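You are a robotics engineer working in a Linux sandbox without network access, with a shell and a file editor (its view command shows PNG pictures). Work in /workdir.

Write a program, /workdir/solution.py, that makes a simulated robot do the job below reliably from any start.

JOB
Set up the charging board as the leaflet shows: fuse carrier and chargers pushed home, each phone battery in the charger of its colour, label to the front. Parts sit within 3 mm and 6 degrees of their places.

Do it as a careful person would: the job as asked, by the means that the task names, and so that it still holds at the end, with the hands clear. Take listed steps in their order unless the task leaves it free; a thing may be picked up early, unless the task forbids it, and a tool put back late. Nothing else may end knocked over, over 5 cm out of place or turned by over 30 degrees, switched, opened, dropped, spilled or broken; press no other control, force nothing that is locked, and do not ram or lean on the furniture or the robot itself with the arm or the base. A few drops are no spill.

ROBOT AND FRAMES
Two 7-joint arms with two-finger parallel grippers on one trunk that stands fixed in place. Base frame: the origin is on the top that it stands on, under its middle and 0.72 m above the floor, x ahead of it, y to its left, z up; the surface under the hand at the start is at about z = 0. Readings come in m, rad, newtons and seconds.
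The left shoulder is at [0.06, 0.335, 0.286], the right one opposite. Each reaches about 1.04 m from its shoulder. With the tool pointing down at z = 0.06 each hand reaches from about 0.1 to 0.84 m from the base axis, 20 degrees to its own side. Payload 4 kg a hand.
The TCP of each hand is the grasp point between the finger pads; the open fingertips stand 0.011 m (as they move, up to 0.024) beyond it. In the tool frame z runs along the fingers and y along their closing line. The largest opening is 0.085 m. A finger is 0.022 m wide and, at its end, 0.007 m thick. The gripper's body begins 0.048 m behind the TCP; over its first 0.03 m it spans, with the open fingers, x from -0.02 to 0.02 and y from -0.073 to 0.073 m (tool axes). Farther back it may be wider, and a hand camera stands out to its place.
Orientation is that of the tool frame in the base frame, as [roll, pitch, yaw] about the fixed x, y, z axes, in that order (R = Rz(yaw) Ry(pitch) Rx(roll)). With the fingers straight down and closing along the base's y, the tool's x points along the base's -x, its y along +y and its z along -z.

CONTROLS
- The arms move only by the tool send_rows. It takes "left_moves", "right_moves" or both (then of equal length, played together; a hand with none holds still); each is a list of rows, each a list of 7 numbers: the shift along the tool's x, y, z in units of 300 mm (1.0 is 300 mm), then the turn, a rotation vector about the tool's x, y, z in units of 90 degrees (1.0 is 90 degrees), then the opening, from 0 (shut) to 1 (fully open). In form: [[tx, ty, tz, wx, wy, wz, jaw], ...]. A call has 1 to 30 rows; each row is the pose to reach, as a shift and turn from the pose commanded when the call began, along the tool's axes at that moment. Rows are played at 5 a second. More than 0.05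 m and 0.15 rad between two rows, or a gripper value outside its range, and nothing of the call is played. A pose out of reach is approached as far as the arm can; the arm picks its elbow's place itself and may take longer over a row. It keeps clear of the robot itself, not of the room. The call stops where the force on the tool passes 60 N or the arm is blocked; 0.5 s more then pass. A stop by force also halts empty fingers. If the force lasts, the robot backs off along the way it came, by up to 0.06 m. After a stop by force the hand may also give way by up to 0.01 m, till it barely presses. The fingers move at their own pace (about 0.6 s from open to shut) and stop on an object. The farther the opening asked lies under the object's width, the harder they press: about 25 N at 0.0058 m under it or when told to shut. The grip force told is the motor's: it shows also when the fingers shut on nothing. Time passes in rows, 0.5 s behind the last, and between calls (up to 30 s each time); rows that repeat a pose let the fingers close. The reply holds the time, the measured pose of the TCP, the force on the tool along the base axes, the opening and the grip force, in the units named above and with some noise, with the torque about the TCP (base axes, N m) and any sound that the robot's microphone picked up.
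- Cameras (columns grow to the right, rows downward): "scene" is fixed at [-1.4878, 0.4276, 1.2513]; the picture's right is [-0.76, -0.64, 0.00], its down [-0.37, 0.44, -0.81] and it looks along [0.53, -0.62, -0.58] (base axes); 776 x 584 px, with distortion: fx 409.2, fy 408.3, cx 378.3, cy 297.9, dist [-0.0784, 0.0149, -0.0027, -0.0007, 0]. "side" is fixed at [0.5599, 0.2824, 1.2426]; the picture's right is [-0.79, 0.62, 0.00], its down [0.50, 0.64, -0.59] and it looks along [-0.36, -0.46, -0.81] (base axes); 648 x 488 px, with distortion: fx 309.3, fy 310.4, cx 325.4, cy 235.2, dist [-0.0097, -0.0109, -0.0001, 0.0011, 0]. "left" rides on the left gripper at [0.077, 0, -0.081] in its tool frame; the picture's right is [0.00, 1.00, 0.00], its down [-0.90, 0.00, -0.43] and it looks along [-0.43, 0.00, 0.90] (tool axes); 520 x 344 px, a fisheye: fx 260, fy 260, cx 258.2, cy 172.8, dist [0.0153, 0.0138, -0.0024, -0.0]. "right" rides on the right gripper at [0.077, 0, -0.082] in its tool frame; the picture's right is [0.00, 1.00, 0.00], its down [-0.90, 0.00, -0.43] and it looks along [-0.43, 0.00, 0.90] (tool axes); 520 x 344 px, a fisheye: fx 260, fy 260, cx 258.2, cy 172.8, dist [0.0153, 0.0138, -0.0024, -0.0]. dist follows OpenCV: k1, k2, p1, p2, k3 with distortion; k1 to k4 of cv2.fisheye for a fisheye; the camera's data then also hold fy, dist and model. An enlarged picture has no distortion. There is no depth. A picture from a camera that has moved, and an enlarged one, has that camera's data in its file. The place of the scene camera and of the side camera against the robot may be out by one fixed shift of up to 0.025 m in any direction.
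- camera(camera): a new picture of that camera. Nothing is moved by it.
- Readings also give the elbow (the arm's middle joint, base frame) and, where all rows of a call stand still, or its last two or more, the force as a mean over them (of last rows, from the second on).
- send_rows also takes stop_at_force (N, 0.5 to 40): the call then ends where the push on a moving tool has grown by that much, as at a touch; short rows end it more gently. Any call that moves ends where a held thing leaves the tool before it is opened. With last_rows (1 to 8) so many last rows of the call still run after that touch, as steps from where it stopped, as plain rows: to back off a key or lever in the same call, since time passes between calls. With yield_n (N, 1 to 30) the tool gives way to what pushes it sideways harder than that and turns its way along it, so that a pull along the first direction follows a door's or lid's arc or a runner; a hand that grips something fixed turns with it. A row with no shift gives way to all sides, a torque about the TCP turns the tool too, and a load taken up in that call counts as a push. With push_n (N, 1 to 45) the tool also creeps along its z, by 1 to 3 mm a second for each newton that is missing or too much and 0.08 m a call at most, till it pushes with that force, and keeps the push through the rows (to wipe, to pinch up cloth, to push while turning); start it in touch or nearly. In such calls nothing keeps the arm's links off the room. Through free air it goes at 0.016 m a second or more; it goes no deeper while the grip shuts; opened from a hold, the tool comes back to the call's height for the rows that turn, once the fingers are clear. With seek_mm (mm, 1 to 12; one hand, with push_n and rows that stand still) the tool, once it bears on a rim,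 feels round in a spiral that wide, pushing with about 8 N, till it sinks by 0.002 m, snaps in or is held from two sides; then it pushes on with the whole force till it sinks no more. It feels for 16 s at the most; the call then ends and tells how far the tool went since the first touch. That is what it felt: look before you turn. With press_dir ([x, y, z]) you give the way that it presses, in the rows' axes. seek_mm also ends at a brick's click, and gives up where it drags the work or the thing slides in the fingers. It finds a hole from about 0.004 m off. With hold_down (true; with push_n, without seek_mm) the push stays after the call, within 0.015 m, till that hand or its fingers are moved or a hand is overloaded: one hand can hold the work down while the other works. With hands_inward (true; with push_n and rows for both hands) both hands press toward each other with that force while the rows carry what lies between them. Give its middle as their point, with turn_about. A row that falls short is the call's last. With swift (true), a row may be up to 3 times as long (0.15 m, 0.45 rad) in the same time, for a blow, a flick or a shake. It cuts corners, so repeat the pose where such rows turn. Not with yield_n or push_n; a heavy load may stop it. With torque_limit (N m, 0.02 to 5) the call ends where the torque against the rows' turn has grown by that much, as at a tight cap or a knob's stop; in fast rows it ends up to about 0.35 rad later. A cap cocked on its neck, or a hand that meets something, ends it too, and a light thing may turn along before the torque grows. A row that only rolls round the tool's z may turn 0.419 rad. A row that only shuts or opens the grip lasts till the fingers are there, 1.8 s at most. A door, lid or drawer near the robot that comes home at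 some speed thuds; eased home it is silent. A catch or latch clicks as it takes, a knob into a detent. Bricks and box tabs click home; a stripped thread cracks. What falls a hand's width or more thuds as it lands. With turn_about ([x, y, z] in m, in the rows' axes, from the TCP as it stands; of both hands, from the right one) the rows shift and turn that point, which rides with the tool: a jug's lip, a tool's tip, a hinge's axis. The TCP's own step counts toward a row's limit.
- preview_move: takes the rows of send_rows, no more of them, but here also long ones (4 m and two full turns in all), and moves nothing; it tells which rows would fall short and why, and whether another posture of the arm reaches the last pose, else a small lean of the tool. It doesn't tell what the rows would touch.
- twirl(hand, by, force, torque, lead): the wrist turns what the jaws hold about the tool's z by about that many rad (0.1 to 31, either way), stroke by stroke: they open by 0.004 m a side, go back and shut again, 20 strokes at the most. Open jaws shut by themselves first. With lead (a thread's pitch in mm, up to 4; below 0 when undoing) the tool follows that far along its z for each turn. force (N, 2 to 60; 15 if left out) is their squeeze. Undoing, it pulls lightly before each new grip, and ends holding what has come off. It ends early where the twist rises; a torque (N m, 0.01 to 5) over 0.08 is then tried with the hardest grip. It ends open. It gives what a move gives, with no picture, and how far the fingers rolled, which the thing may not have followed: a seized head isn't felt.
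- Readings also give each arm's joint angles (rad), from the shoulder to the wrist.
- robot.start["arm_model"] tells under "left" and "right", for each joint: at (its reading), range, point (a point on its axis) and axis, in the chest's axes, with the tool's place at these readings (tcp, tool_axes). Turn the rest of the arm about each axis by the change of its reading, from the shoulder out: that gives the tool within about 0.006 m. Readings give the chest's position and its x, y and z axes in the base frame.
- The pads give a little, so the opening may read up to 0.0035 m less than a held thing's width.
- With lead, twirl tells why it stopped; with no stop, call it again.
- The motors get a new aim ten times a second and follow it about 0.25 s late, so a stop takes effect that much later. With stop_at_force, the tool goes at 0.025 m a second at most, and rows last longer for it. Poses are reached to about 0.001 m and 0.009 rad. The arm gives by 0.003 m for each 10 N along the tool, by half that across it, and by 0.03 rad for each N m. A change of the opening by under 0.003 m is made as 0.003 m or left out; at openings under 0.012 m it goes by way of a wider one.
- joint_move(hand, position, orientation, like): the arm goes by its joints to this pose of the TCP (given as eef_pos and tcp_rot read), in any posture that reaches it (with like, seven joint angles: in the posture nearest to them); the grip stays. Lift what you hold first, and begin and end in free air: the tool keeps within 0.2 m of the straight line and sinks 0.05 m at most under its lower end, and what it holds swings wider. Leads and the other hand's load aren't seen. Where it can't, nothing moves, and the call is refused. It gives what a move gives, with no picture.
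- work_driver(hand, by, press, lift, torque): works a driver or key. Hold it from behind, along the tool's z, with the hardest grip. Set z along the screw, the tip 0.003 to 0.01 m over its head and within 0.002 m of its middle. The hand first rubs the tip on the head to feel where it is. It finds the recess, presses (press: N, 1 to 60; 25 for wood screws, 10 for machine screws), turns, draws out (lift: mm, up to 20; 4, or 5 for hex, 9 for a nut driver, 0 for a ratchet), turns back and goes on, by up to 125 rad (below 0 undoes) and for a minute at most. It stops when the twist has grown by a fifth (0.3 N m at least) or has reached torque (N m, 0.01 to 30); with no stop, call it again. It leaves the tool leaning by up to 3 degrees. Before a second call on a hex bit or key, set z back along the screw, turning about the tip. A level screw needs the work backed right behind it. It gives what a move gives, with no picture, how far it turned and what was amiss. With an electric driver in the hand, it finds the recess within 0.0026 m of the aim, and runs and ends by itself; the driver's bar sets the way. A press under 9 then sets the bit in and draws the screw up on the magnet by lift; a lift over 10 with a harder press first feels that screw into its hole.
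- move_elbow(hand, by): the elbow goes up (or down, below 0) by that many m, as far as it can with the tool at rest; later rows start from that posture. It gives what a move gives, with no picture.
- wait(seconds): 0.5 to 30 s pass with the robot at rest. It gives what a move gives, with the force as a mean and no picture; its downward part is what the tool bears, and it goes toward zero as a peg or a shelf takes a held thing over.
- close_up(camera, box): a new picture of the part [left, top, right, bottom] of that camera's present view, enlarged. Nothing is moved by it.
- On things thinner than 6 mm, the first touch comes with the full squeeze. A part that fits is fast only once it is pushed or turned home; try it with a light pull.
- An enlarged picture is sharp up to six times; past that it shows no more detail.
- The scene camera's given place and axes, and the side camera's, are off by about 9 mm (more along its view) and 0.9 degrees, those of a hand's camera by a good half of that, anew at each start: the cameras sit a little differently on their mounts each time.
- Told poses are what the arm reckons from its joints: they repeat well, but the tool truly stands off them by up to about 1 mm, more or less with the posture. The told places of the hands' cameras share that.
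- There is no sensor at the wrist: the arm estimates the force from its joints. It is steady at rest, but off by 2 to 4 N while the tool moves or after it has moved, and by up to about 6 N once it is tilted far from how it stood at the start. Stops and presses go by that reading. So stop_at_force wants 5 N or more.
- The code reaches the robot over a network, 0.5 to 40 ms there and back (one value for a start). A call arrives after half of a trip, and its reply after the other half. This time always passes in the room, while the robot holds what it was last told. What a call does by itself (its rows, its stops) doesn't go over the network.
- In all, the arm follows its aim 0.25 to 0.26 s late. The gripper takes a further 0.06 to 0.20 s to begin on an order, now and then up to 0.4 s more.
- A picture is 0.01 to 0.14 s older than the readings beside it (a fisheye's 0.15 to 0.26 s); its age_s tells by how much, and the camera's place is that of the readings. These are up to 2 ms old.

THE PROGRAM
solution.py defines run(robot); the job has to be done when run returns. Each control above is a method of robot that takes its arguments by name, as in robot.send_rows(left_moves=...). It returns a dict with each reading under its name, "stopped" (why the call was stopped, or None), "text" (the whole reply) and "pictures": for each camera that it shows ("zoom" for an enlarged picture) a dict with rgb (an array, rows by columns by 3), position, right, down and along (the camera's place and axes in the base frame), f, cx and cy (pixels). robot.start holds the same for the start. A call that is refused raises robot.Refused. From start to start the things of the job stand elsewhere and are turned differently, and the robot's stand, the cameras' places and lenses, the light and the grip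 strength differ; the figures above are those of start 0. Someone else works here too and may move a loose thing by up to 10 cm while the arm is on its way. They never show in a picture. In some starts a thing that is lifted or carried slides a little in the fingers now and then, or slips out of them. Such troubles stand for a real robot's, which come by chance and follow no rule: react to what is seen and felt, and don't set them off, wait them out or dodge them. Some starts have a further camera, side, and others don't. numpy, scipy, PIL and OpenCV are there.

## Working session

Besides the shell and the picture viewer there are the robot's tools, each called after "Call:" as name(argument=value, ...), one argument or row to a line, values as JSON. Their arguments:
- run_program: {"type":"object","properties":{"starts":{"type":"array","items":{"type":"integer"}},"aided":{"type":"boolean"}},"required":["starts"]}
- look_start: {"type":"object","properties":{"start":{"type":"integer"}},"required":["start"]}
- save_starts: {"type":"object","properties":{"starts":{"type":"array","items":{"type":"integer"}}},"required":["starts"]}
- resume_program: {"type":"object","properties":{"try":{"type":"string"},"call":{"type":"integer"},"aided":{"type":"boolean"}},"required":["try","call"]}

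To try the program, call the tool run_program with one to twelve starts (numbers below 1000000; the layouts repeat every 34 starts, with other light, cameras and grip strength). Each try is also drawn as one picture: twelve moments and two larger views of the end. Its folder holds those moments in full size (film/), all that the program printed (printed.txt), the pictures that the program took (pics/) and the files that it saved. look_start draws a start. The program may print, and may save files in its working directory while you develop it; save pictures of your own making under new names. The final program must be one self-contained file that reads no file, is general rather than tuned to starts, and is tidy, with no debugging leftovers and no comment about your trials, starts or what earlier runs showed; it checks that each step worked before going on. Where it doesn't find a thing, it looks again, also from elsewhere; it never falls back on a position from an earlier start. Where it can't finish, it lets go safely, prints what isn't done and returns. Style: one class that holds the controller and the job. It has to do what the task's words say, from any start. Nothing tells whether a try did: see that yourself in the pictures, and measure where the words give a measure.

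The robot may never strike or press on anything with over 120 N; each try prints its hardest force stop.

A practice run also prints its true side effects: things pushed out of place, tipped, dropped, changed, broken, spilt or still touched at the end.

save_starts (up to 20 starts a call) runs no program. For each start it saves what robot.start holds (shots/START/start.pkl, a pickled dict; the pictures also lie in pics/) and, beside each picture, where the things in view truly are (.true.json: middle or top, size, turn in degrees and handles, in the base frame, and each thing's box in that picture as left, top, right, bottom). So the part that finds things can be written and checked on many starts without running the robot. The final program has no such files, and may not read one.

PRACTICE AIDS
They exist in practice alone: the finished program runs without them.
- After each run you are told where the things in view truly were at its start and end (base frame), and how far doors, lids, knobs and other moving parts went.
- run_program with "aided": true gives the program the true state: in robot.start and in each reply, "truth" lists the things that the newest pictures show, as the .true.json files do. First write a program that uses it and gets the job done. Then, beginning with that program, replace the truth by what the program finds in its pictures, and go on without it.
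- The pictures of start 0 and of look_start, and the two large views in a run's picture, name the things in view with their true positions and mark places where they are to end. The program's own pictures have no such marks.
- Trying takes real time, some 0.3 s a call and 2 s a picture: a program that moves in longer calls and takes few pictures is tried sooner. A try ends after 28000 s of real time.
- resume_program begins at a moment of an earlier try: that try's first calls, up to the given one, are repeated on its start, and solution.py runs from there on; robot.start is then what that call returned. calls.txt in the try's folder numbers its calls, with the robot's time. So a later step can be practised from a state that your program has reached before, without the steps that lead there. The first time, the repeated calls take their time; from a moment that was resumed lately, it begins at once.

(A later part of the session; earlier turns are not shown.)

```bash
cd /workdir; ls; ls runs; cat dev/base.py; cat dev/aided0.py
```

```text
dev
lst.py
lst2.py
pics
runs
shots
solution.py
start0
004_start7
005_start7
006_start0
007_start0
008_start20
009_start20
010_start1
010_start17
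010_start2
010_start21
010_start22
010_start23
010_start24
010_start25
010_start26
010_start5
010_start8
010_start9
011_start25
011_start26
011_start27
011_start28
011_start29
011_start30
011_start31
011_start32
011_start33
011_start9
import numpy as np, pickle, cv2
from scipy.spatial.transform import Rotation as Rot
DOWN=np.array([[-1.,0,0],[0,1,0],[0,0,-1]])
def rz(a): return Rot.from_euler('z',a).as_matrix()
def ry(a): return Rot.from_euler('y',a).as_matrix()
def rx(a): return Rot.from_euler('x',a).as_matrix()
class B:
    def __init__(s,robot):
        s.r=robot; s.last=robot.start; s.jaw={}; s.n=0; s.mount={}; s.lens={}
        for h in('left','right'):
            s.jaw[h]=min(1,s.last[h+'_grip_width']/0.085)
            if h in s.last.get('pictures',{}): p=s.last['pictures'][h]
            else:
                p=robot.camera(camera=h)['pictures'][h]
            t,R=s.pose(h)
            C=np.array([p['right'],p['down'],p['along']]).T
            s.mount[h]=(R.T@(p['position']-t),R.T@C); s.lens[h]=p
    def pose(s,h):
        return np.array(s.last[h+'_eef_pos'],float),Rot.from_euler('xyz',s.last[h+'_tcp_rot']).as_matrix()
    def show(s,h,tag):
        L=s.last
        print(tag,h,'t',L['clock'],L[h+'_eef_pos'],L[h+'_tcp_rot'],'F',L[h+'_force'],'T',L[h+'_wrist_torque'],'w',L[h+'_grip_width'],L[h+'_grip_force'],'j7',L[h+'_joint angles'][6],L['stopped'])
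        ex=[l for l in L['text'].split('\n') if not l.startswith(('left_','right_','chest','clock','left joints','right joints'))]
        if ex: print('    ',ex)
    def go(s,h,p=None,R=None,jaw=None,step=0.045,hold=0,**kw):
        p0,R0=s.pose(h)
        p=p0 if p is None else np.array(p,float); R=R0 if R is None else R
        jaw=s.jaw[h] if jaw is None else jaw
        rv=Rot.from_matrix(R0.T@R).as_rotvec(); d=R0.T@(p-p0)
        j7=s.last[h+'_joint angles'][6]*(1 if h=='right' else -1)
        if abs(rv[2])>1.5 and abs(j7-rv[2])>3.0 and abs(j7-rv[2]+np.sign(rv[2])*2*np.pi)<3.0:
            a=np.linalg.norm(rv); rv=rv*(a-2*np.pi)/a
        n=int(max(1,np.ceil(np.linalg.norm(d)/step),np.ceil(np.linalg.norm(rv)/0.14)))
        if n+hold>30:
            s.go(h,(p+p0)/2,R0@Rot.from_rotvec(rv/2).as_matrix(),jaw,step,**kw)
            return s.go(h,p,R,jaw,step,hold,**kw)
        rows=[list(d*(i+1)/n/0.3)+list(rv*(i+1)/n/(np.pi/2))+[jaw] for i in range(n)]
        rows+= [rows[-1]]*hold
        rows=[[float(v) for v in r] for r in rows]
        s.last=s.r.send_rows(**{h+'_moves':rows},**kw)
        s.jaw[h]=jaw
        s.show(h,'go %s'%np.round(p,4))
        return s.last
    def snap(s,cam,name,box=None):
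        r=s.r.camera(camera=cam) if box is None else s.r.close_up(camera=cam,box=[float(b) for b in box])
        r={**s.last,**r}
        p=r['pictures'][cam if box is None else 'zoom']
        r['hand']=cam
        pickle.dump(r,open(name+'.pkl','wb'))
        return p
    def zoom(s,h,name,P,rad):
        t,R=s.pose(h); ct,cR=s.mount[h]
        q=cR.T@(R.T@(np.array(P)-t)-ct); L=s.lens[h]
        th=np.arctan2(np.hypot(q[0],q[1]),q[2]); u=np.array([L['cx'],L['cy']])+L['f']*th*q[:2]/max(1e-9,np.hypot(q[0],q[1]))
        r=L['f']*rad/np.linalg.norm(q)
        box=[max(0,u[0]-r),max(0,u[1]-r),min(519,u[0]+r),min(343,u[1]+r)]
        return s.snap(h,name,box)
    def view(s,h,P,R,d,off=0.0,**kw):
        ct,cR=s.mount[h]
        q=np.array([0,np.sin(off),np.cos(off)])*d
        s.go(h,np.array(P)-R@(ct+cR@q),R,hold=1,**kw)
    def rel(s,h,d=(0,0,0),jaw=None,n=1,hold=0,tag='rel',**kw):
        p0,R0=s.pose(h); d=R0.T@np.array(d,float); jaw=s.jaw[h] if jaw is None else jaw
        rows=[[float(v) for v in list(d*(i+1)/n/0.3)+[0,0,0,jaw]] for i in range(n)]
        rows+=[rows[-1]]*hold
        s.last=s.r.send_rows(**{h+'_moves':rows},**kw); s.jaw[h]=jaw
        s.show(h,tag+' %s'%kw)
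        return s.last
    def truth(s,name):
        r=s.r.camera(camera='scene')
        for t in r['truth']:
            if name in t['name']: print('   TRUTH',t['name'],t['centre'],t['yaw'],t['tilt'],t['foot_top_z'])
import numpy as np, pickle, cv2
from scipy.spatial.transform import Rotation as Rot
DOWN=np.array([[-1.,0,0],[0,1,0],[0,0,-1]])
def rz(a): return Rot.from_euler('z',a).as_matrix()
def ry(a): return Rot.from_euler('y',a).as_matrix()
def rx(a): return Rot.from_euler('x',a).as_matrix()
class B:
    def __init__(s,robot):
        s.r=robot; s.last=robot.start; s.jaw={}; s.n=0; s.mount={}; s.lens={}
        for h in('left','right'):
            s.jaw[h]=min(1,s.last[h+'_grip_width']/0.085)
            if h in s.last.get('pictures',{}): p=s.last['pictures'][h]
            else:
                p=robot.camera(camera=h)['pictures'][h]
            t,R=s.pose(h)
            C=np.array([p['right'],p['down'],p['along']]).T
            s.mount[h]=(R.T@(p['position']-t),R.T@C); s.lens[h]=p
    def pose(s,h):
        return np.array(s.last[h+'_eef_pos'],float),Rot.from_euler('xyz',s.last[h+'_tcp_rot']).as_matrix()
    def show(s,h,tag):
        L=s.last
        print(tag,h,'t',L['clock'],L[h+'_eef_pos'],L[h+'_tcp_rot'],'F',L[h+'_force'],'T',L[h+'_wrist_torque'],'w',L[h+'_grip_width'],L[h+'_grip_force'],'j7',L[h+'_joint angles'][6],L['stopped'])
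        ex=[l for l in L['text'].split('\n') if not l.startswith(('left_','right_','chest','clock','left joints','right joints'))]
        if ex: print('    ',ex)
    def go(s,h,p=None,R=None,jaw=None,step=0.045,hold=0,**kw):
        p0,R0=s.pose(h)
        p=p0 if p is None else np.array(p,float); R=R0 if R is None else R
        jaw=s.jaw[h] if jaw is None else jaw
        rv=Rot.from_matrix(R0.T@R).as_rotvec(); d=R0.T@(p-p0)
        j7=s.last[h+'_joint angles'][6]*(1 if h=='right' else -1)
        if abs(rv[2])>1.5 and abs(j7-rv[2])>3.0 and abs(j7-rv[2]+np.sign(rv[2])*2*np.pi)<3.0:
            a=np.linalg.norm(rv); rv=rv*(a-2*np.pi)/a
        n=int(max(1,np.ceil(np.linalg.norm(d)/step),np.ceil(np.linalg.norm(rv)/0.14)))
        if n+hold>30:
            s.go(h,(p+p0)/2,R0@Rot.from_rotvec(rv/2).as_matrix(),jaw,step,**kw)
            return s.go(h,p,R,jaw,step,hold,**kw)
        rows=[list(d*(i+1)/n/0.3)+list(rv*(i+1)/n/(np.pi/2))+[jaw] for i in range(n)]
        rows+= [rows[-1]]*hold
        rows=[[float(v) for v in r] for r in rows]
        s.last=s.r.send_rows(**{h+'_moves':rows},**kw)
        s.jaw[h]=jaw
        s.show(h,'go %s'%np.round(p,4))
        return s.last
    def snap(s,cam,name,box=None):
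        r=s.r.camera(camera=cam) if box is None else s.r.close_up(camera=cam,box=[float(b) for b in box])
        r={**s.last,**r}
        p=r['pictures'][cam if box is None else 'zoom']
        r['hand']=cam
        pickle.dump(r,open(name+'.pkl','wb'))
        return p
    def zoom(s,h,name,P,rad):
        t,R=s.pose(h); ct,cR=s.mount[h]
        q=cR.T@(R.T@(np.array(P)-t)-ct); L=s.lens[h]
        th=np.arctan2(np.hypot(q[0],q[1]),q[2]); u=np.array([L['cx'],L['cy']])+L['f']*th*q[:2]/max(1e-9,np.hypot(q[0],q[1]))
        r=L['f']*rad/np.linalg.norm(q)
        box=[max(0,u[0]-r),max(0,u[1]-r),min(519,u[0]+r),min(343,u[1]+r)]
        return s.snap(h,name,box)
    def view(s,h,P,R,d,off=0.0,**kw):
        ct,cR=s.mount[h]
        q=np.array([0,np.sin(off),np.cos(off)])*d
        s.go(h,np.array(P)-R@(ct+cR@q),R,hold=1,**kw)
    def rel(s,h,d=(0,0,0),jaw=None,n=1,hold=0,tag='rel',**kw):
        p0,R0=s.pose(h); d=R0.T@np.array(d,float); jaw=s.jaw[h] if jaw is None else jaw
        rows=[[float(v) for v in list(d*(i+1)/n/0.3)+[0,0,0,jaw]] for i in range(n)]
        rows+=[rows[-1]]*hold
        s.last=s.r.send_rows(**{h+'_moves':rows},**kw); s.jaw[h]=jaw
        s.show(h,tag+' %s'%kw)
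        return s.last
    def truth(s,name):
        r=s.r.camera(camera='scene')
        for t in r['truth']:
            if name in t['name']: print('   TRUTH',t['name'],t['centre'],t['yaw'],t['tilt'],t['foot_top_z'])
class A(B):
    def show(s,h,tag):
        L=s.last
        T={t['name']:t for t in L['truth']}
        ch=[]
        for k,t in T.items():
            if 'yaw' not in t: continue
            o=s.T.get(k)
            if o and k!=s.cur and (np.linalg.norm(np.subtract(t['centre'],o['centre']))>0.0025 or abs(t['yaw']-o['yaw'])>3): ch.append((k,o['centre'],t['centre'],t['yaw'],t['tilt']))
            s.T[k]=t
        t=T.get(s.cur)
        ex=[l for l in L['text'].split('\n') if not l.startswith(('left_','right_','chest','clock','left joints','right joints'))]
        print(L['clock'],tag[:28],h[0],L[h+'_eef_pos'],'Fz',L[h+'_force'][2],'w',L[h+'_grip_width'],L[h+'_grip_force'],s.cur,t and (np.round((np.array(t['centre'])-L[h+'_eef_pos'])*1000).tolist(),t['yaw'],t['tilt']),[e[:60] for e in ex] or '',('CHANGED %s'%ch) if ch else '')
    def see(s,h):
        r=s.r.camera(camera=h); s.last={**s.last,**r}; s.show(h,'see')
import builtins
LOG=open('log.txt','w',buffering=1)
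def print(*a): builtins.print(*a,file=LOG)
def run(robot):
    b=A(robot); b.T={t['name']:t for t in robot.start['truth']}; b.cur=None
    order=['red','yellow','green','blue','orange']
    jobs=[('right','fuse carrier',0.028,0.42,-0.196,0,0.061)]
    jobs+=[('left',c+' charger',0.019,0.68,0.122-0.066*order.index(c),0,0.069) for c in ['yellow','red','orange','blue','green']]
    jobs+=[('right',c+' phone battery',0.028,0.55,0.122-0.066*order.index(c),0.008,0.111) for c in ['yellow','red','orange','blue','green']]
    last=None
    for h,name,dz,jaw,y,dx,z in jobs:
        if last and last!=h: b.go(last,[0.36,0.3 if last=='left' else -0.33,0.25],DOWN)
        last=h; b.cur=name
        for attempt in range(4):
            t=b.T[name]; c=np.array(t['centre'])
            b.go(h,[c[0],c[1],0.2],DOWN,jaw=jaw)
            b.see(h)
            t=b.T[name]; c=np.array(t['centre'])
            if t['tilt']>20 and 'fuse' not in name: print('TIPPED',t); break
            a=np.radians(t['yaw']+90)
            if 'fuse' in name: a=(a+np.pi/2)%np.pi-np.pi/2
            if 'fuse' in name and a>0.4: a-=np.pi
            R=rz(a)@DOWN
            lying=t['tilt']>45
            g=c+[0,0,0.019 if lying else dz]
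            b.go(h,g+[0,0,0.045],R)
            if np.linalg.norm(np.array(b.T[name]['centre'])-c)>0.003: print('MOVED',c,b.T[name]); continue
            b.go(h,g,R,step=0.02)
            if np.linalg.norm(np.array(b.T[name]['centre'])-c)>0.003: print('MOVED LATE',c,b.T[name]); b.rel(h,[0,0,0.1],n=3); continue
            b.rel(h,jaw=0)
            b.rel(h,[0,0,0.03],n=3)
            b.go(h,[c[0],c[1],0.19],R)
            if lying:
                b.go(h,[0.5,-0.33,0.19],DOWN); b.go(h,[0.5,-0.33,0.04],DOWN); b.rel(h,jaw=jaw); b.rel(h,[0,0,0.15],n=4); break
            b.go(h,[0.4595+dx,y,0.19],DOWN)
            if np.linalg.norm(np.array(b.T[name]['centre'])-b.last[h+'_eef_pos'])>0.06: print('DROPPED',b.T[name]); continue
            off=np.array(b.T[name]['centre'])-b.last[h+'_eef_pos']
            g=np.array([0.4595+dx,y,z])-off
            b.go(h,g+[0,0,0.028],DOWN)
            if np.linalg.norm(np.array(b.T[name]['centre'])-b.last[h+'_eef_pos'])>0.06: print('DROPPED LATE',b.T[name]); b.rel(h,[0,0,0.08],n=3); continue
            g=np.array([0.4595+dx,y,z])-np.array(b.T[name]['centre'])+b.last[h+'_eef_pos']; b.go(h,g+[0,0,0.028],DOWN)
            b.rel(h,[0,0,-0.03],n=3,stop_at_force=8)
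            if b.T[name]['centre'][2]>z+0.012: b.rel(h,push_n=12,seek_mm=4)
            b.rel(h,push_n=28 if dx==0 else 10,hold=8)
            b.rel(h,jaw=jaw-0.03)
            b.rel(h,[0,0,0.19-g[2]],n=3)
            break
```

```bash
cd /workdir; for s in 9 25 26 27 28 29 30 31 32 33; do echo "== $s"; grep -E "MOVED|DROPPED|TIPPED|CHANGED" runs/011_start$s/log.txt | cut -c1-220; done
```

```text
== 9
118.9 rel {} r [0.3242, -0.1924, 0.0795] Fz 37.5 w 0.034 32.4 yellow phone battery ([-2.0, -2.0, -40.0], -90.0, 1)  CHANGED [('blue phone battery', [0.323, -0.246, 0.039], [0.323, -0.243, 0.041], -90.0, 13)]
120.0 rel {} r [0.3226, -0.1954, 0.0971] Fz -0.9 w 0.034 33.0 yellow phone battery ([-3.0, -1.0, -41.0], -90.0, 0)  CHANGED [('blue phone battery', [0.323, -0.243, 0.041], [0.323, -0.248, 0.039], -90.0, 1)]
137.0 rel {} r [0.323, -0.3509, 0.0733] Fz 18.4 w 0.0512 23.5 red phone battery ([-1.0, 3.0, -33.0], -90.0, 7)  CHANGED [('green phone battery', [0.323, -0.402, 0.039], [0.323, -0.398, 0.042], -90.0, 17)]
138.1 rel {} r [0.3217, -0.3522, 0.0971] Fz -0.8 w 0.034 32.1 red phone battery ([-1.0, 1.0, -46.0], -90.0, 3)  CHANGED [('green phone battery', [0.323, -0.398, 0.042], [0.322, -0.404, 0.039], -90.0, 0)]
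== 25
2.6 go [ 0.44  -0.36   0.103] r [0.4404, -0.3601, 0.1031] Fz 0.7 w 0.0364 0.0 fuse carrier ([-0.0, 0.0, -73.0], -90.0, 0)  CHANGED [('folded yellow t-shirt', [0.615, -0.72, 0.041], [0.608, -0.726, 0.021], 179.0, 0)]
7.0 go [ 0.44 -0.36  0.19] r [0.4394, -0.3602, 0.1899] Fz -0.5 w 0.022 26.8 fuse carrier ([1.0, 0.0, -27.0], -90.0, 1)  CHANGED [('folded yellow t-shirt', [0.608, -0.726, 0.021], [0.615, -0.72, 0.041], -179.0, 0)]
137.3 go [ 0.322 -0.351  0.067] r [0.323, -0.3504, 0.0743] Fz 11.2 w 0.0504 2.1 red phone battery ([-1.0, 2.0, -33.0], -90.0, 8)  CHANGED [('green phone battery', [0.322, -0.403, 0.039], [0.323, -0.398, 0.042], -90.0, 16
MOVED LATE [ 0.322 -0.351  0.039] {'name': 'red phone battery', 'centre': [0.322, -0.348, 0.041], 'size': [0.034, 0.006, 0.053], 'yaw': -90.0, 'tilt': 8, 'foot_top_z': [0.012, 0.069]}
143.2 rel {} r [0.3221, -0.3501, 0.0714] Fz 14.2 w 0.0339 26.3 red phone battery ([-1.0, 0.0, -33.0], -90.0, 0)  CHANGED [('green phone battery', [0.323, -0.398, 0.041], [0.323, -0.401, 0.041], -91.0, 58)]
144.3 rel {} r [0.322, -0.3514, 0.0971] Fz -0.2 w 0.0339 26.2 red phone battery ([-1.0, 0.0, -33.0], -90.0, 0)  CHANGED [('green phone battery', [0.323, -0.401, 0.041], [0.323, -0.398, 0.038], -90.0, 67)]
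161.7 go [ 0.322 -0.299  0.067] r [0.3238, -0.2974, 0.0718] Fz 17.1 w 0.0542 11.6 orange phone battery ([-2.0, -5.0, -32.0], -90.0, 5)  CHANGED [('blue phone battery', [0.322, -0.247, 0.039], [0.323, -0.252, 0.042], -90.
MOVED LATE [ 0.322 -0.299  0.039] {'name': 'orange phone battery', 'centre': [0.322, -0.302, 0.04], 'size': [0.034, 0.006, 0.053], 'yaw': -90.0, 'tilt': 5, 'foot_top_z': [0.012, 0.068]}
162.7 rel {} r [0.3228, -0.2978, 0.1401] Fz -1.4 w 0.0444 0.0 orange phone battery ([-1.0, -2.0, -101.0], -90.0, 0) ['stopped in row 3 (right hand): the held thing left the tool;'] CHANGED [('blue phone battery', [0.323,
TIPPED {'name': 'green phone battery', 'centre': [0.323, -0.398, 0.038], 'size': [0.034, 0.006, 0.053], 'yaw': -90.0, 'tilt': 67, 'foot_top_z': [0.012, 0.064]}
== 26
7.0 go [ 0.44 -0.36  0.19] r [0.4401, -0.3602, 0.1893] Fz -1.4 w 0.0218 29.1 fuse carrier ([-1.0, 1.0, -27.0], -90.0, 1)  CHANGED [('folded yellow t-shirt', [0.615, -0.72, 0.041], [0.608, -0.726, 0.021], 179.0, 0)]
142.1 go [ 0.322 -0.351  0.067] r [0.3228, -0.3507, 0.0723] Fz 18.3 w 0.0538 12.8 red phone battery ([-1.0, -3.0, -32.0], -90.0, 7)  CHANGED [('orange phone battery', [0.322, -0.299, 0.039], [0.323, -0.304, 0.042], -90.0
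MOVED LATE [ 0.322 -0.351  0.039] {'name': 'red phone battery', 'centre': [0.322, -0.354, 0.04], 'size': [0.034, 0.006, 0.053], 'yaw': -90.0, 'tilt': 7, 'foot_top_z': [0.012, 0.068]}
143.0 rel {} r [0.3225, -0.3504, 0.1331] Fz -0.2 w 0.0468 0.0 red phone battery ([-1.0, -1.0, -94.0], -90.0, 1) ['stopped in row 3 (right hand): the held thing left the tool;'] CHANGED [('orange phone battery', [0.323, -
146.3 go [ 0.321 -0.351  0.067] r [0.3228, -0.3503, 0.0715] Fz 16.7 w 0.0554 13.8 red phone battery ([-2.0, -4.0, -31.0], -90.0, 7)  CHANGED [('orange phone battery', [0.322, -0.299, 0.039], [0.323, -0.305, 0.042], -90.0
MOVED LATE [ 0.321 -0.351  0.039] {'name': 'red phone battery', 'centre': [0.321, -0.354, 0.04], 'size': [0.034, 0.006, 0.053], 'yaw': -90.0, 'tilt': 7, 'foot_top_z': [0.012, 0.069]}
147.2 rel {} r [0.3218, -0.3511, 0.1281] Fz -1.6 w 0.0445 0.4 red phone battery ([1.0, 0.0, -89.0], -90.0, 3) ['stopped in row 2 (right hand): the held thing left the tool;'] CHANGED [('orange phone battery', [0.323, -0.
172.1 go [ 0.322 -0.299  0.067] r [0.3237, -0.298, 0.0726] Fz 16.3 w 0.0534 12.0 orange phone battery ([-2.0, -4.0, -33.0], -90.0, 6)  CHANGED [('blue phone battery', [0.322, -0.247, 0.039], [0.323, -0.252, 0.042], -90.0
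MOVED LATE [ 0.322 -0.299  0.039] {'name': 'orange phone battery', 'centre': [0.322, -0.302, 0.04], 'size': [0.034, 0.006, 0.053], 'yaw': -90.0, 'tilt': 6, 'foot_top_z': [0.012, 0.068]}
173.1 rel {} r [0.3232, -0.2981, 0.1282] Fz -0.2 w 0.0468 0.2 orange phone battery ([-2.0, -1.0, -89.0], -90.0, 0) ['stopped in row 2 (right hand): the held thing left the tool;'] CHANGED [('blue phone battery', [0.323, 
== 27
2.4 go [ 0.44  -0.36   0.103] r [0.4401, -0.3599, 0.1036] Fz 1.1 w 0.0357 0.1 fuse carrier ([-0.0, -0.0, -74.0], -90.0, 0)  CHANGED [('folded yellow t-shirt', [0.608, -0.726, 0.021], [0.615, -0.72, 0.041], -179.0, 0)]
6.7 go [ 0.44 -0.36  0.19] r [0.4396, -0.3596, 0.19] Fz 0.0 w 0.0221 31.4 fuse carrier ([-1.0, 1.0, -27.0], -90.0, 0)  CHANGED [('folded yellow t-shirt', [0.615, -0.72, 0.041], [0.608, -0.726, 0.021], 179.0, 0)]
141.4 go [ 0.322 -0.351  0.067] r [0.3226, -0.35, 0.0722] Fz 18.6 w 0.0536 13.0 red phone battery ([-1.0, -4.0, -32.0], -90.0, 6)  CHANGED [('orange phone battery', [0.322, -0.299, 0.039], [0.322, -0.304, 0.042], -90.0, 
MOVED LATE [ 0.322 -0.351  0.039] {'name': 'red phone battery', 'centre': [0.322, -0.354, 0.04], 'size': [0.034, 0.006, 0.053], 'yaw': -90.0, 'tilt': 6, 'foot_top_z': [0.012, 0.068]}
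142.2 rel {} r [0.3223, -0.3502, 0.1328] Fz 1.4 w 0.0464 0.3 red phone battery ([-1.0, -2.0, -94.0], -90.0, 0) ['stopped in row 3 (right hand): the held thing left the tool;'] CHANGED [('orange phone battery', [0.322, -0
146.7 rel {} r [0.3218, -0.3512, 0.073] Fz 20.4 w 0.0517 22.2 red phone battery ([-1.0, 3.0, -32.0], -90.0, 8)  CHANGED [('green phone battery', [0.323, -0.402, 0.039], [0.323, -0.397, 0.042], -90.0, 17)]
148.0 rel {} r [0.3212, -0.3526, 0.0971] Fz 1.6 w 0.034 31.2 red phone battery ([-0.0, 2.0, -44.0], -90.0, 3)  CHANGED [('green phone battery', [0.323, -0.397, 0.042], [0.322, -0.404, 0.039], -90.0, 0)]
165.2 go [ 0.322 -0.299  0.067] r [0.3231, -0.2984, 0.0722] Fz 18.3 w 0.0536 13.1 orange phone battery ([-1.0, -4.0, -32.0], -90.0, 6)  CHANGED [('blue phone battery', [0.322, -0.247, 0.039], [0.323, -0.252, 0.042], -90.
MOVED LATE [ 0.322 -0.299  0.039] {'name': 'orange phone battery', 'centre': [0.322, -0.302, 0.04], 'size': [0.034, 0.006, 0.053], 'yaw': -90.0, 'tilt': 6, 'foot_top_z': [0.012, 0.068]}
166.2 rel {} r [0.3238, -0.2987, 0.1336] Fz -0.2 w 0.0456 0.0 orange phone battery ([-2.0, -1.0, -95.0], -90.0, 1) ['stopped in row 3 (right hand): the held thing left the tool;'] CHANGED [('blue phone battery', [0.323, 
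== 28
2.9 go [ 0.44  -0.36   0.103] r [0.4394, -0.3598, 0.1036] Fz 2.4 w 0.0359 0.0 fuse carrier ([1.0, -0.0, -74.0], -90.0, 0)  CHANGED [('folded yellow t-shirt', [0.608, -0.726, 0.021], [0.616, -0.72, 0.041], -179.0, 0)]
7.2 go [ 0.44 -0.36  0.19] r [0.4401, -0.3592, 0.1898] Fz 0.2 w 0.0218 42.3 fuse carrier ([-0.0, 1.0, -27.0], -90.0, 1)  CHANGED [('folded yellow t-shirt', [0.616, -0.72, 0.041], [0.608, -0.726, 0.021], 179.0, 0)]
141.5 go [ 0.322 -0.351  0.067] r [0.3242, -0.3494, 0.073] Fz 22.7 w 0.0534 24.9 red phone battery ([-2.0, -4.0, -33.0], -90.0, 5)  CHANGED [('orange phone battery', [0.322, -0.299, 0.039], [0.323, -0.304, 0.042], -89.0,
143.3 rel {} r [0.3224, -0.3503, 0.0971] Fz 0.2 w 0.0 29.9 red phone battery ([-1.0, -2.0, -58.0], -90.0, 1) ['stopped in row 3 (right hand): the held thing left the tool;'] CHANGED [('orange phone battery', [0.323, -0.3
DROPPED {'name': 'red phone battery', 'centre': [0.322, -0.352, 0.039], 'size': [0.034, 0.006, 0.053], 'yaw': -90.0, 'tilt': 0, 'foot_top_z': [0.012, 0.065]}
171.9 go [ 0.323 -0.298  0.067] r [0.3242, -0.2975, 0.0725] Fz 24.4 w 0.0534 29.7 orange phone battery ([-2.0, -4.0, -32.0], -90.0, 5)  CHANGED [('blue phone battery', [0.322, -0.247, 0.039], [0.323, -0.252, 0.042], -90.
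MOVED LATE [ 0.323 -0.298  0.039] {'name': 'orange phone battery', 'centre': [0.322, -0.301, 0.04], 'size': [0.034, 0.006, 0.053], 'yaw': -90.0, 'tilt': 5, 'foot_top_z': [0.012, 0.068]}
172.9 rel {} r [0.3234, -0.2987, 0.1404] Fz 0.2 w 0.0468 0.1 orange phone battery ([-1.0, -1.0, -101.0], -89.0, 1) ['stopped in row 3 (right hand): the held thing left the tool;'] CHANGED [('blue phone battery', [0.323, 
== 29
2.7 go [ 0.44  -0.36   0.103] r [0.4401, -0.3589, 0.1025] Fz 1.1 w 0.0357 0.0 fuse carrier ([-0.0, -1.0, -72.0], -90.0, 0)  CHANGED [('folded yellow t-shirt', [0.608, -0.726, 0.021], [0.615, -0.72, 0.041], -179.0, 0)]
7.0 go [ 0.44 -0.36  0.19] r [0.4402, -0.3605, 0.1899] Fz 0.3 w 0.022 30.8 fuse carrier ([-1.0, -1.0, -28.0], -90.0, 0)  CHANGED [('folded yellow t-shirt', [0.615, -0.72, 0.041], [0.608, -0.726, 0.021], 179.0, 0)]
144.7 go [ 0.322 -0.351  0.067] r [0.3231, -0.3503, 0.0723] Fz 19.6 w 0.0536 22.1 red phone battery ([-1.0, 2.0, -31.0], -90.0, 9)  CHANGED [('green phone battery', [0.322, -0.403, 0.039], [0.323, -0.397, 0.042], -91.0, 
MOVED LATE [ 0.322 -0.351  0.039] {'name': 'red phone battery', 'centre': [0.322, -0.348, 0.041], 'size': [0.034, 0.006, 0.053], 'yaw': -90.0, 'tilt': 9, 'foot_top_z': [0.012, 0.07]}
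145.5 rel {} r [0.3226, -0.3518, 0.1408] Fz 0.0 w 0.0464 0.0 red phone battery ([-1.0, 1.0, -102.0], -90.0, 1) ['stopped in row 3 (right hand): the held thing left the tool;'] CHANGED [('green phone battery', [0.323, -0.
== 30
1.2 go [ 0.44 -0.36  0.2 ] r [0.4395, -0.3593, 0.2002] Fz 1.7 w 0.0352 0.0 fuse carrier ([1.0, -1.0, -170.0], -90.0, 0)  CHANGED [('folded yellow t-shirt', [0.615, -0.72, 0.041], [0.608, -0.726, 0.021], 179.0, 0)]
2.4 go [ 0.44  -0.36   0.103] r [0.4396, -0.361, 0.1026] Fz 1.0 w 0.0352 0.0 fuse carrier ([0.0, 1.0, -73.0], -90.0, 0)  CHANGED [('folded yellow t-shirt', [0.608, -0.726, 0.021], [0.615, -0.72, 0.041], -179.0, 0)]
6.9 go [ 0.44 -0.36  0.19] r [0.441, -0.3603, 0.1909] Fz -0.1 w 0.0221 28.0 fuse carrier ([-1.0, 0.0, -28.0], -90.0, 0)  CHANGED [('folded yellow t-shirt', [0.615, -0.72, 0.041], [0.608, -0.726, 0.021], 179.0, 0)]
142.9 go [ 0.322 -0.351  0.2  ] r [0.3222, -0.3509, 0.2014] Fz 1.8 w 0.0468 0.1 red phone battery ([-0.0, -0.0, -162.0], -90.0, 0)  CHANGED [('yellow phone battery', [0.468, 0.055, 0.111], [0.46, 0.021, 0.115], 84.0, 91)
145.0 go [ 0.322 -0.351  0.067] r [0.3232, -0.3512, 0.0729] Fz 15.6 w 0.0528 8.9 red phone battery ([-1.0, 3.0, -33.0], -90.0, 7)  CHANGED [('green phone battery', [0.322, -0.403, 0.039], [0.322, -0.397, 0.042], -90.0, 1
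MOVED LATE [ 0.322 -0.351  0.039] {'name': 'red phone battery', 'centre': [0.322, -0.348, 0.04], 'size': [0.034, 0.006, 0.053], 'yaw': -90.0, 'tilt': 7, 'foot_top_z': [0.012, 0.069]}
148.8 go [ 0.321 -0.351  0.067] r [0.3242, -0.3508, 0.0787] Fz 37.9 w 0.0499 5.7 red phone battery ([-3.0, -0.0, -40.0], -90.0, 0)  CHANGED [('green phone battery', [0.322, -0.397, 0.042], [0.323, -0.4, 0.043], -91.0, 38
152.5 go [ 0.321 -0.351  0.19 ] r [0.3212, -0.3507, 0.1895] Fz 0.3 w 0.034 27.9 red phone battery ([-2.0, -1.0, -42.0], -90.0, 2)  CHANGED [('green phone battery', [0.323, -0.4, 0.042], [0.323, -0.393, 0.04], -90.0, 60)]
199.7 go [ 0.322 -0.247  0.2  ] r [0.3206, -0.2459, 0.1992] Fz -0.5 w 0.0468 0.0 blue phone battery ([1.0, -1.0, -160.0], -89.0, 0)  CHANGED [('orange phone battery', [0.457, -0.213, 0.083], [0.424, -0.274, 0.015], 92.0,
TIPPED {'name': 'green phone battery', 'centre': [0.323, -0.398, 0.038], 'size': [0.034, 0.006, 0.053], 'yaw': -90.0, 'tilt': 67, 'foot_top_z': [0.012, 0.064]}
== 31
DROPPED {'name': 'orange charger', 'centre': [0.319, 0.254, 0.044], 'size': [0.046, 0.054, 0.059], 'yaw': -105.0, 'tilt': 0, 'foot_top_z': [0.014, 0.073]}
132.9 rel {} r [0.3236, -0.1929, 0.0796] Fz 35.6 w 0.034 36.7 yellow phone battery ([-2.0, -1.0, -42.0], -90.0, 0)  CHANGED [('blue phone battery', [0.322, -0.247, 0.038], [0.323, -0.243, 0.041], -90.0, 12)]
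134.0 rel {} r [0.3219, -0.1964, 0.0971] Fz -0.2 w 0.034 36.9 yellow phone battery ([-2.0, 0.0, -41.0], -90.0, 1)  CHANGED [('blue phone battery', [0.323, -0.243, 0.041], [0.322, -0.248, 0.039], -90.0, 0)]
148.3 go [ 0.322 -0.351  0.067] r [0.3243, -0.3504, 0.0794] Fz 35.7 w 0.048 5.4 red phone battery ([-2.0, -1.0, -40.0], -90.0, 0)  CHANGED [('orange phone battery', [0.322, -0.299, 0.039], [0.323, -0.302, 0.04], -90.0, 7
150.9 rel {} r [0.3216, -0.3507, 0.0975] Fz -1.9 w 0.034 34.9 red phone battery ([-3.0, -0.0, -42.0], -90.0, 1)  CHANGED [('orange phone battery', [0.324, -0.303, 0.041], [0.322, -0.298, 0.039], -90.0, 1)]
166.1 go [ 0.322 -0.298  0.067] r [0.3238, -0.2957, 0.0761] Fz 16.4 w 0.0495 4.1 orange phone battery ([-2.0, -4.0, -37.0], -90.0, 3)  CHANGED [('blue phone battery', [0.322, -0.248, 0.039], [0.323, -0.251, 0.041], -90.0
168.5 rel {} r [0.3213, -0.2978, 0.094] Fz -0.3 w 0.0 23.7 orange phone battery ([1.0, -2.0, -55.0], -90.0, 0) ['stopped in row 3 (right hand): the held thing left the tool;'] CHANGED [('blue phone battery', [0.323, -0.2
DROPPED {'name': 'orange phone battery', 'centre': [0.322, -0.3, 0.039], 'size': [0.034, 0.006, 0.053], 'yaw': -90.0, 'tilt': 0, 'foot_top_z': [0.012, 0.065]}
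242.3 rel {} r [0.4615, -0.033, 0.1548] Fz 1.9 w 0.0447 0.1 green phone battery ([-9.0, -13.0, -76.0], 91.0, 90)  CHANGED [('blue phone battery', [0.468, -0.075, 0.111], [0.468, -0.078, 0.111], -90.0, 4)]
== 32
3.0 go [ 0.44  -0.36   0.103] r [0.4402, -0.3597, 0.1025] Fz 0.8 w 0.0355 0.1 fuse carrier ([-0.0, -0.0, -72.0], -90.0, 0)  CHANGED [('folded yellow t-shirt', [0.608, -0.726, 0.021], [0.615, -0.72, 0.041], -179.0, 0)]
7.5 go [ 0.44 -0.36  0.19] r [0.4397, -0.3596, 0.1892] Fz -0.6 w 0.022 27.3 fuse carrier ([0.0, 1.0, -28.0], -90.0, 1)  CHANGED [('folded yellow t-shirt', [0.615, -0.72, 0.041], [0.608, -0.726, 0.021], 179.0, 0)]
162.4 go [ 0.322 -0.299  0.067] r [0.3234, -0.2978, 0.0727] Fz 19.0 w 0.0536 10.9 orange phone battery ([-1.0, -4.0, -33.0], -89.0, 6)  CHANGED [('blue phone battery', [0.322, -0.247, 0.039], [0.323, -0.252, 0.042], -90.
MOVED LATE [ 0.322 -0.299  0.039] {'name': 'orange phone battery', 'centre': [0.322, -0.302, 0.04], 'size': [0.034, 0.006, 0.053], 'yaw': -89.0, 'tilt': 6, 'foot_top_z': [0.012, 0.068]}
163.4 rel {} r [0.3225, -0.2981, 0.1329] Fz -0.4 w 0.0435 0.0 orange phone battery ([-1.0, -2.0, -94.0], -90.0, 0) ['stopped in row 3 (right hand): the held thing left the tool;'] CHANGED [('blue phone battery', [0.323, 
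== 33
142.0 go [ 0.322 -0.351  0.067] r [0.3243, -0.3491, 0.0788] Fz 35.5 w 0.0496 4.2 red phone battery ([-2.0, -2.0, -40.0], -90.0, 0)  CHANGED [('orange phone battery', [0.322, -0.299, 0.039], [0.323, -0.302, 0.04], -89.0, 
144.3 rel {} r [0.3218, -0.3514, 0.0962] Fz -3.0 w 0.0341 30.7 red phone battery ([-3.0, 0.0, -42.0], -90.0, 0)  CHANGED [('green phone battery', [0.324, -0.4, 0.04], [0.322, -0.404, 0.039], -90.0, 0), ('orange phone bat
161.2 go [ 0.322 -0.298  0.067] r [0.3233, -0.297, 0.0728] Fz 17.0 w 0.0536 12.5 orange phone battery ([-1.0, -4.0, -33.0], -90.0, 6)  CHANGED [('blue phone battery', [0.322, -0.247, 0.039], [0.323, -0.252, 0.042], -91.0
MOVED LATE [ 0.322 -0.298  0.039] {'name': 'orange phone battery', 'centre': [0.322, -0.301, 0.04], 'size': [0.034, 0.006, 0.053], 'yaw': -90.0, 'tilt': 6, 'foot_top_z': [0.012, 0.068]}
162.1 rel {} r [0.3216, -0.2976, 0.1284] Fz -1.2 w 0.0471 0.3 orange phone battery ([-1.0, -0.0, -89.0], -90.0, 0) ['stopped in row 2 (right hand): the held thing left the tool;'] CHANGED [('blue phone battery', [0.323, 
165.3 go [ 0.321 -0.298  0.067] r [0.3216, -0.2982, 0.0719] Fz 18.4 w 0.0539 13.6 orange phone battery ([-1.0, -4.0, -32.0], -90.0, 8)  CHANGED [('blue phone battery', [0.322, -0.247, 0.039], [0.323, -0.253, 0.042], -90.
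MOVED LATE [ 0.321 -0.298  0.039] {'name': 'orange phone battery', 'centre': [0.321, -0.302, 0.04], 'size': [0.034, 0.006, 0.053], 'yaw': -90.0, 'tilt': 8, 'foot_top_z': [0.012, 0.069]}
166.3 rel {} r [0.3209, -0.2975, 0.1406] Fz -0.7 w 0.0465 0.1 orange phone battery ([1.0, -2.0, -102.0], -91.0, 0) ['stopped in row 3 (right hand): the held thing left the tool;'] CHANGED [('blue phone battery', [0.323, 
```

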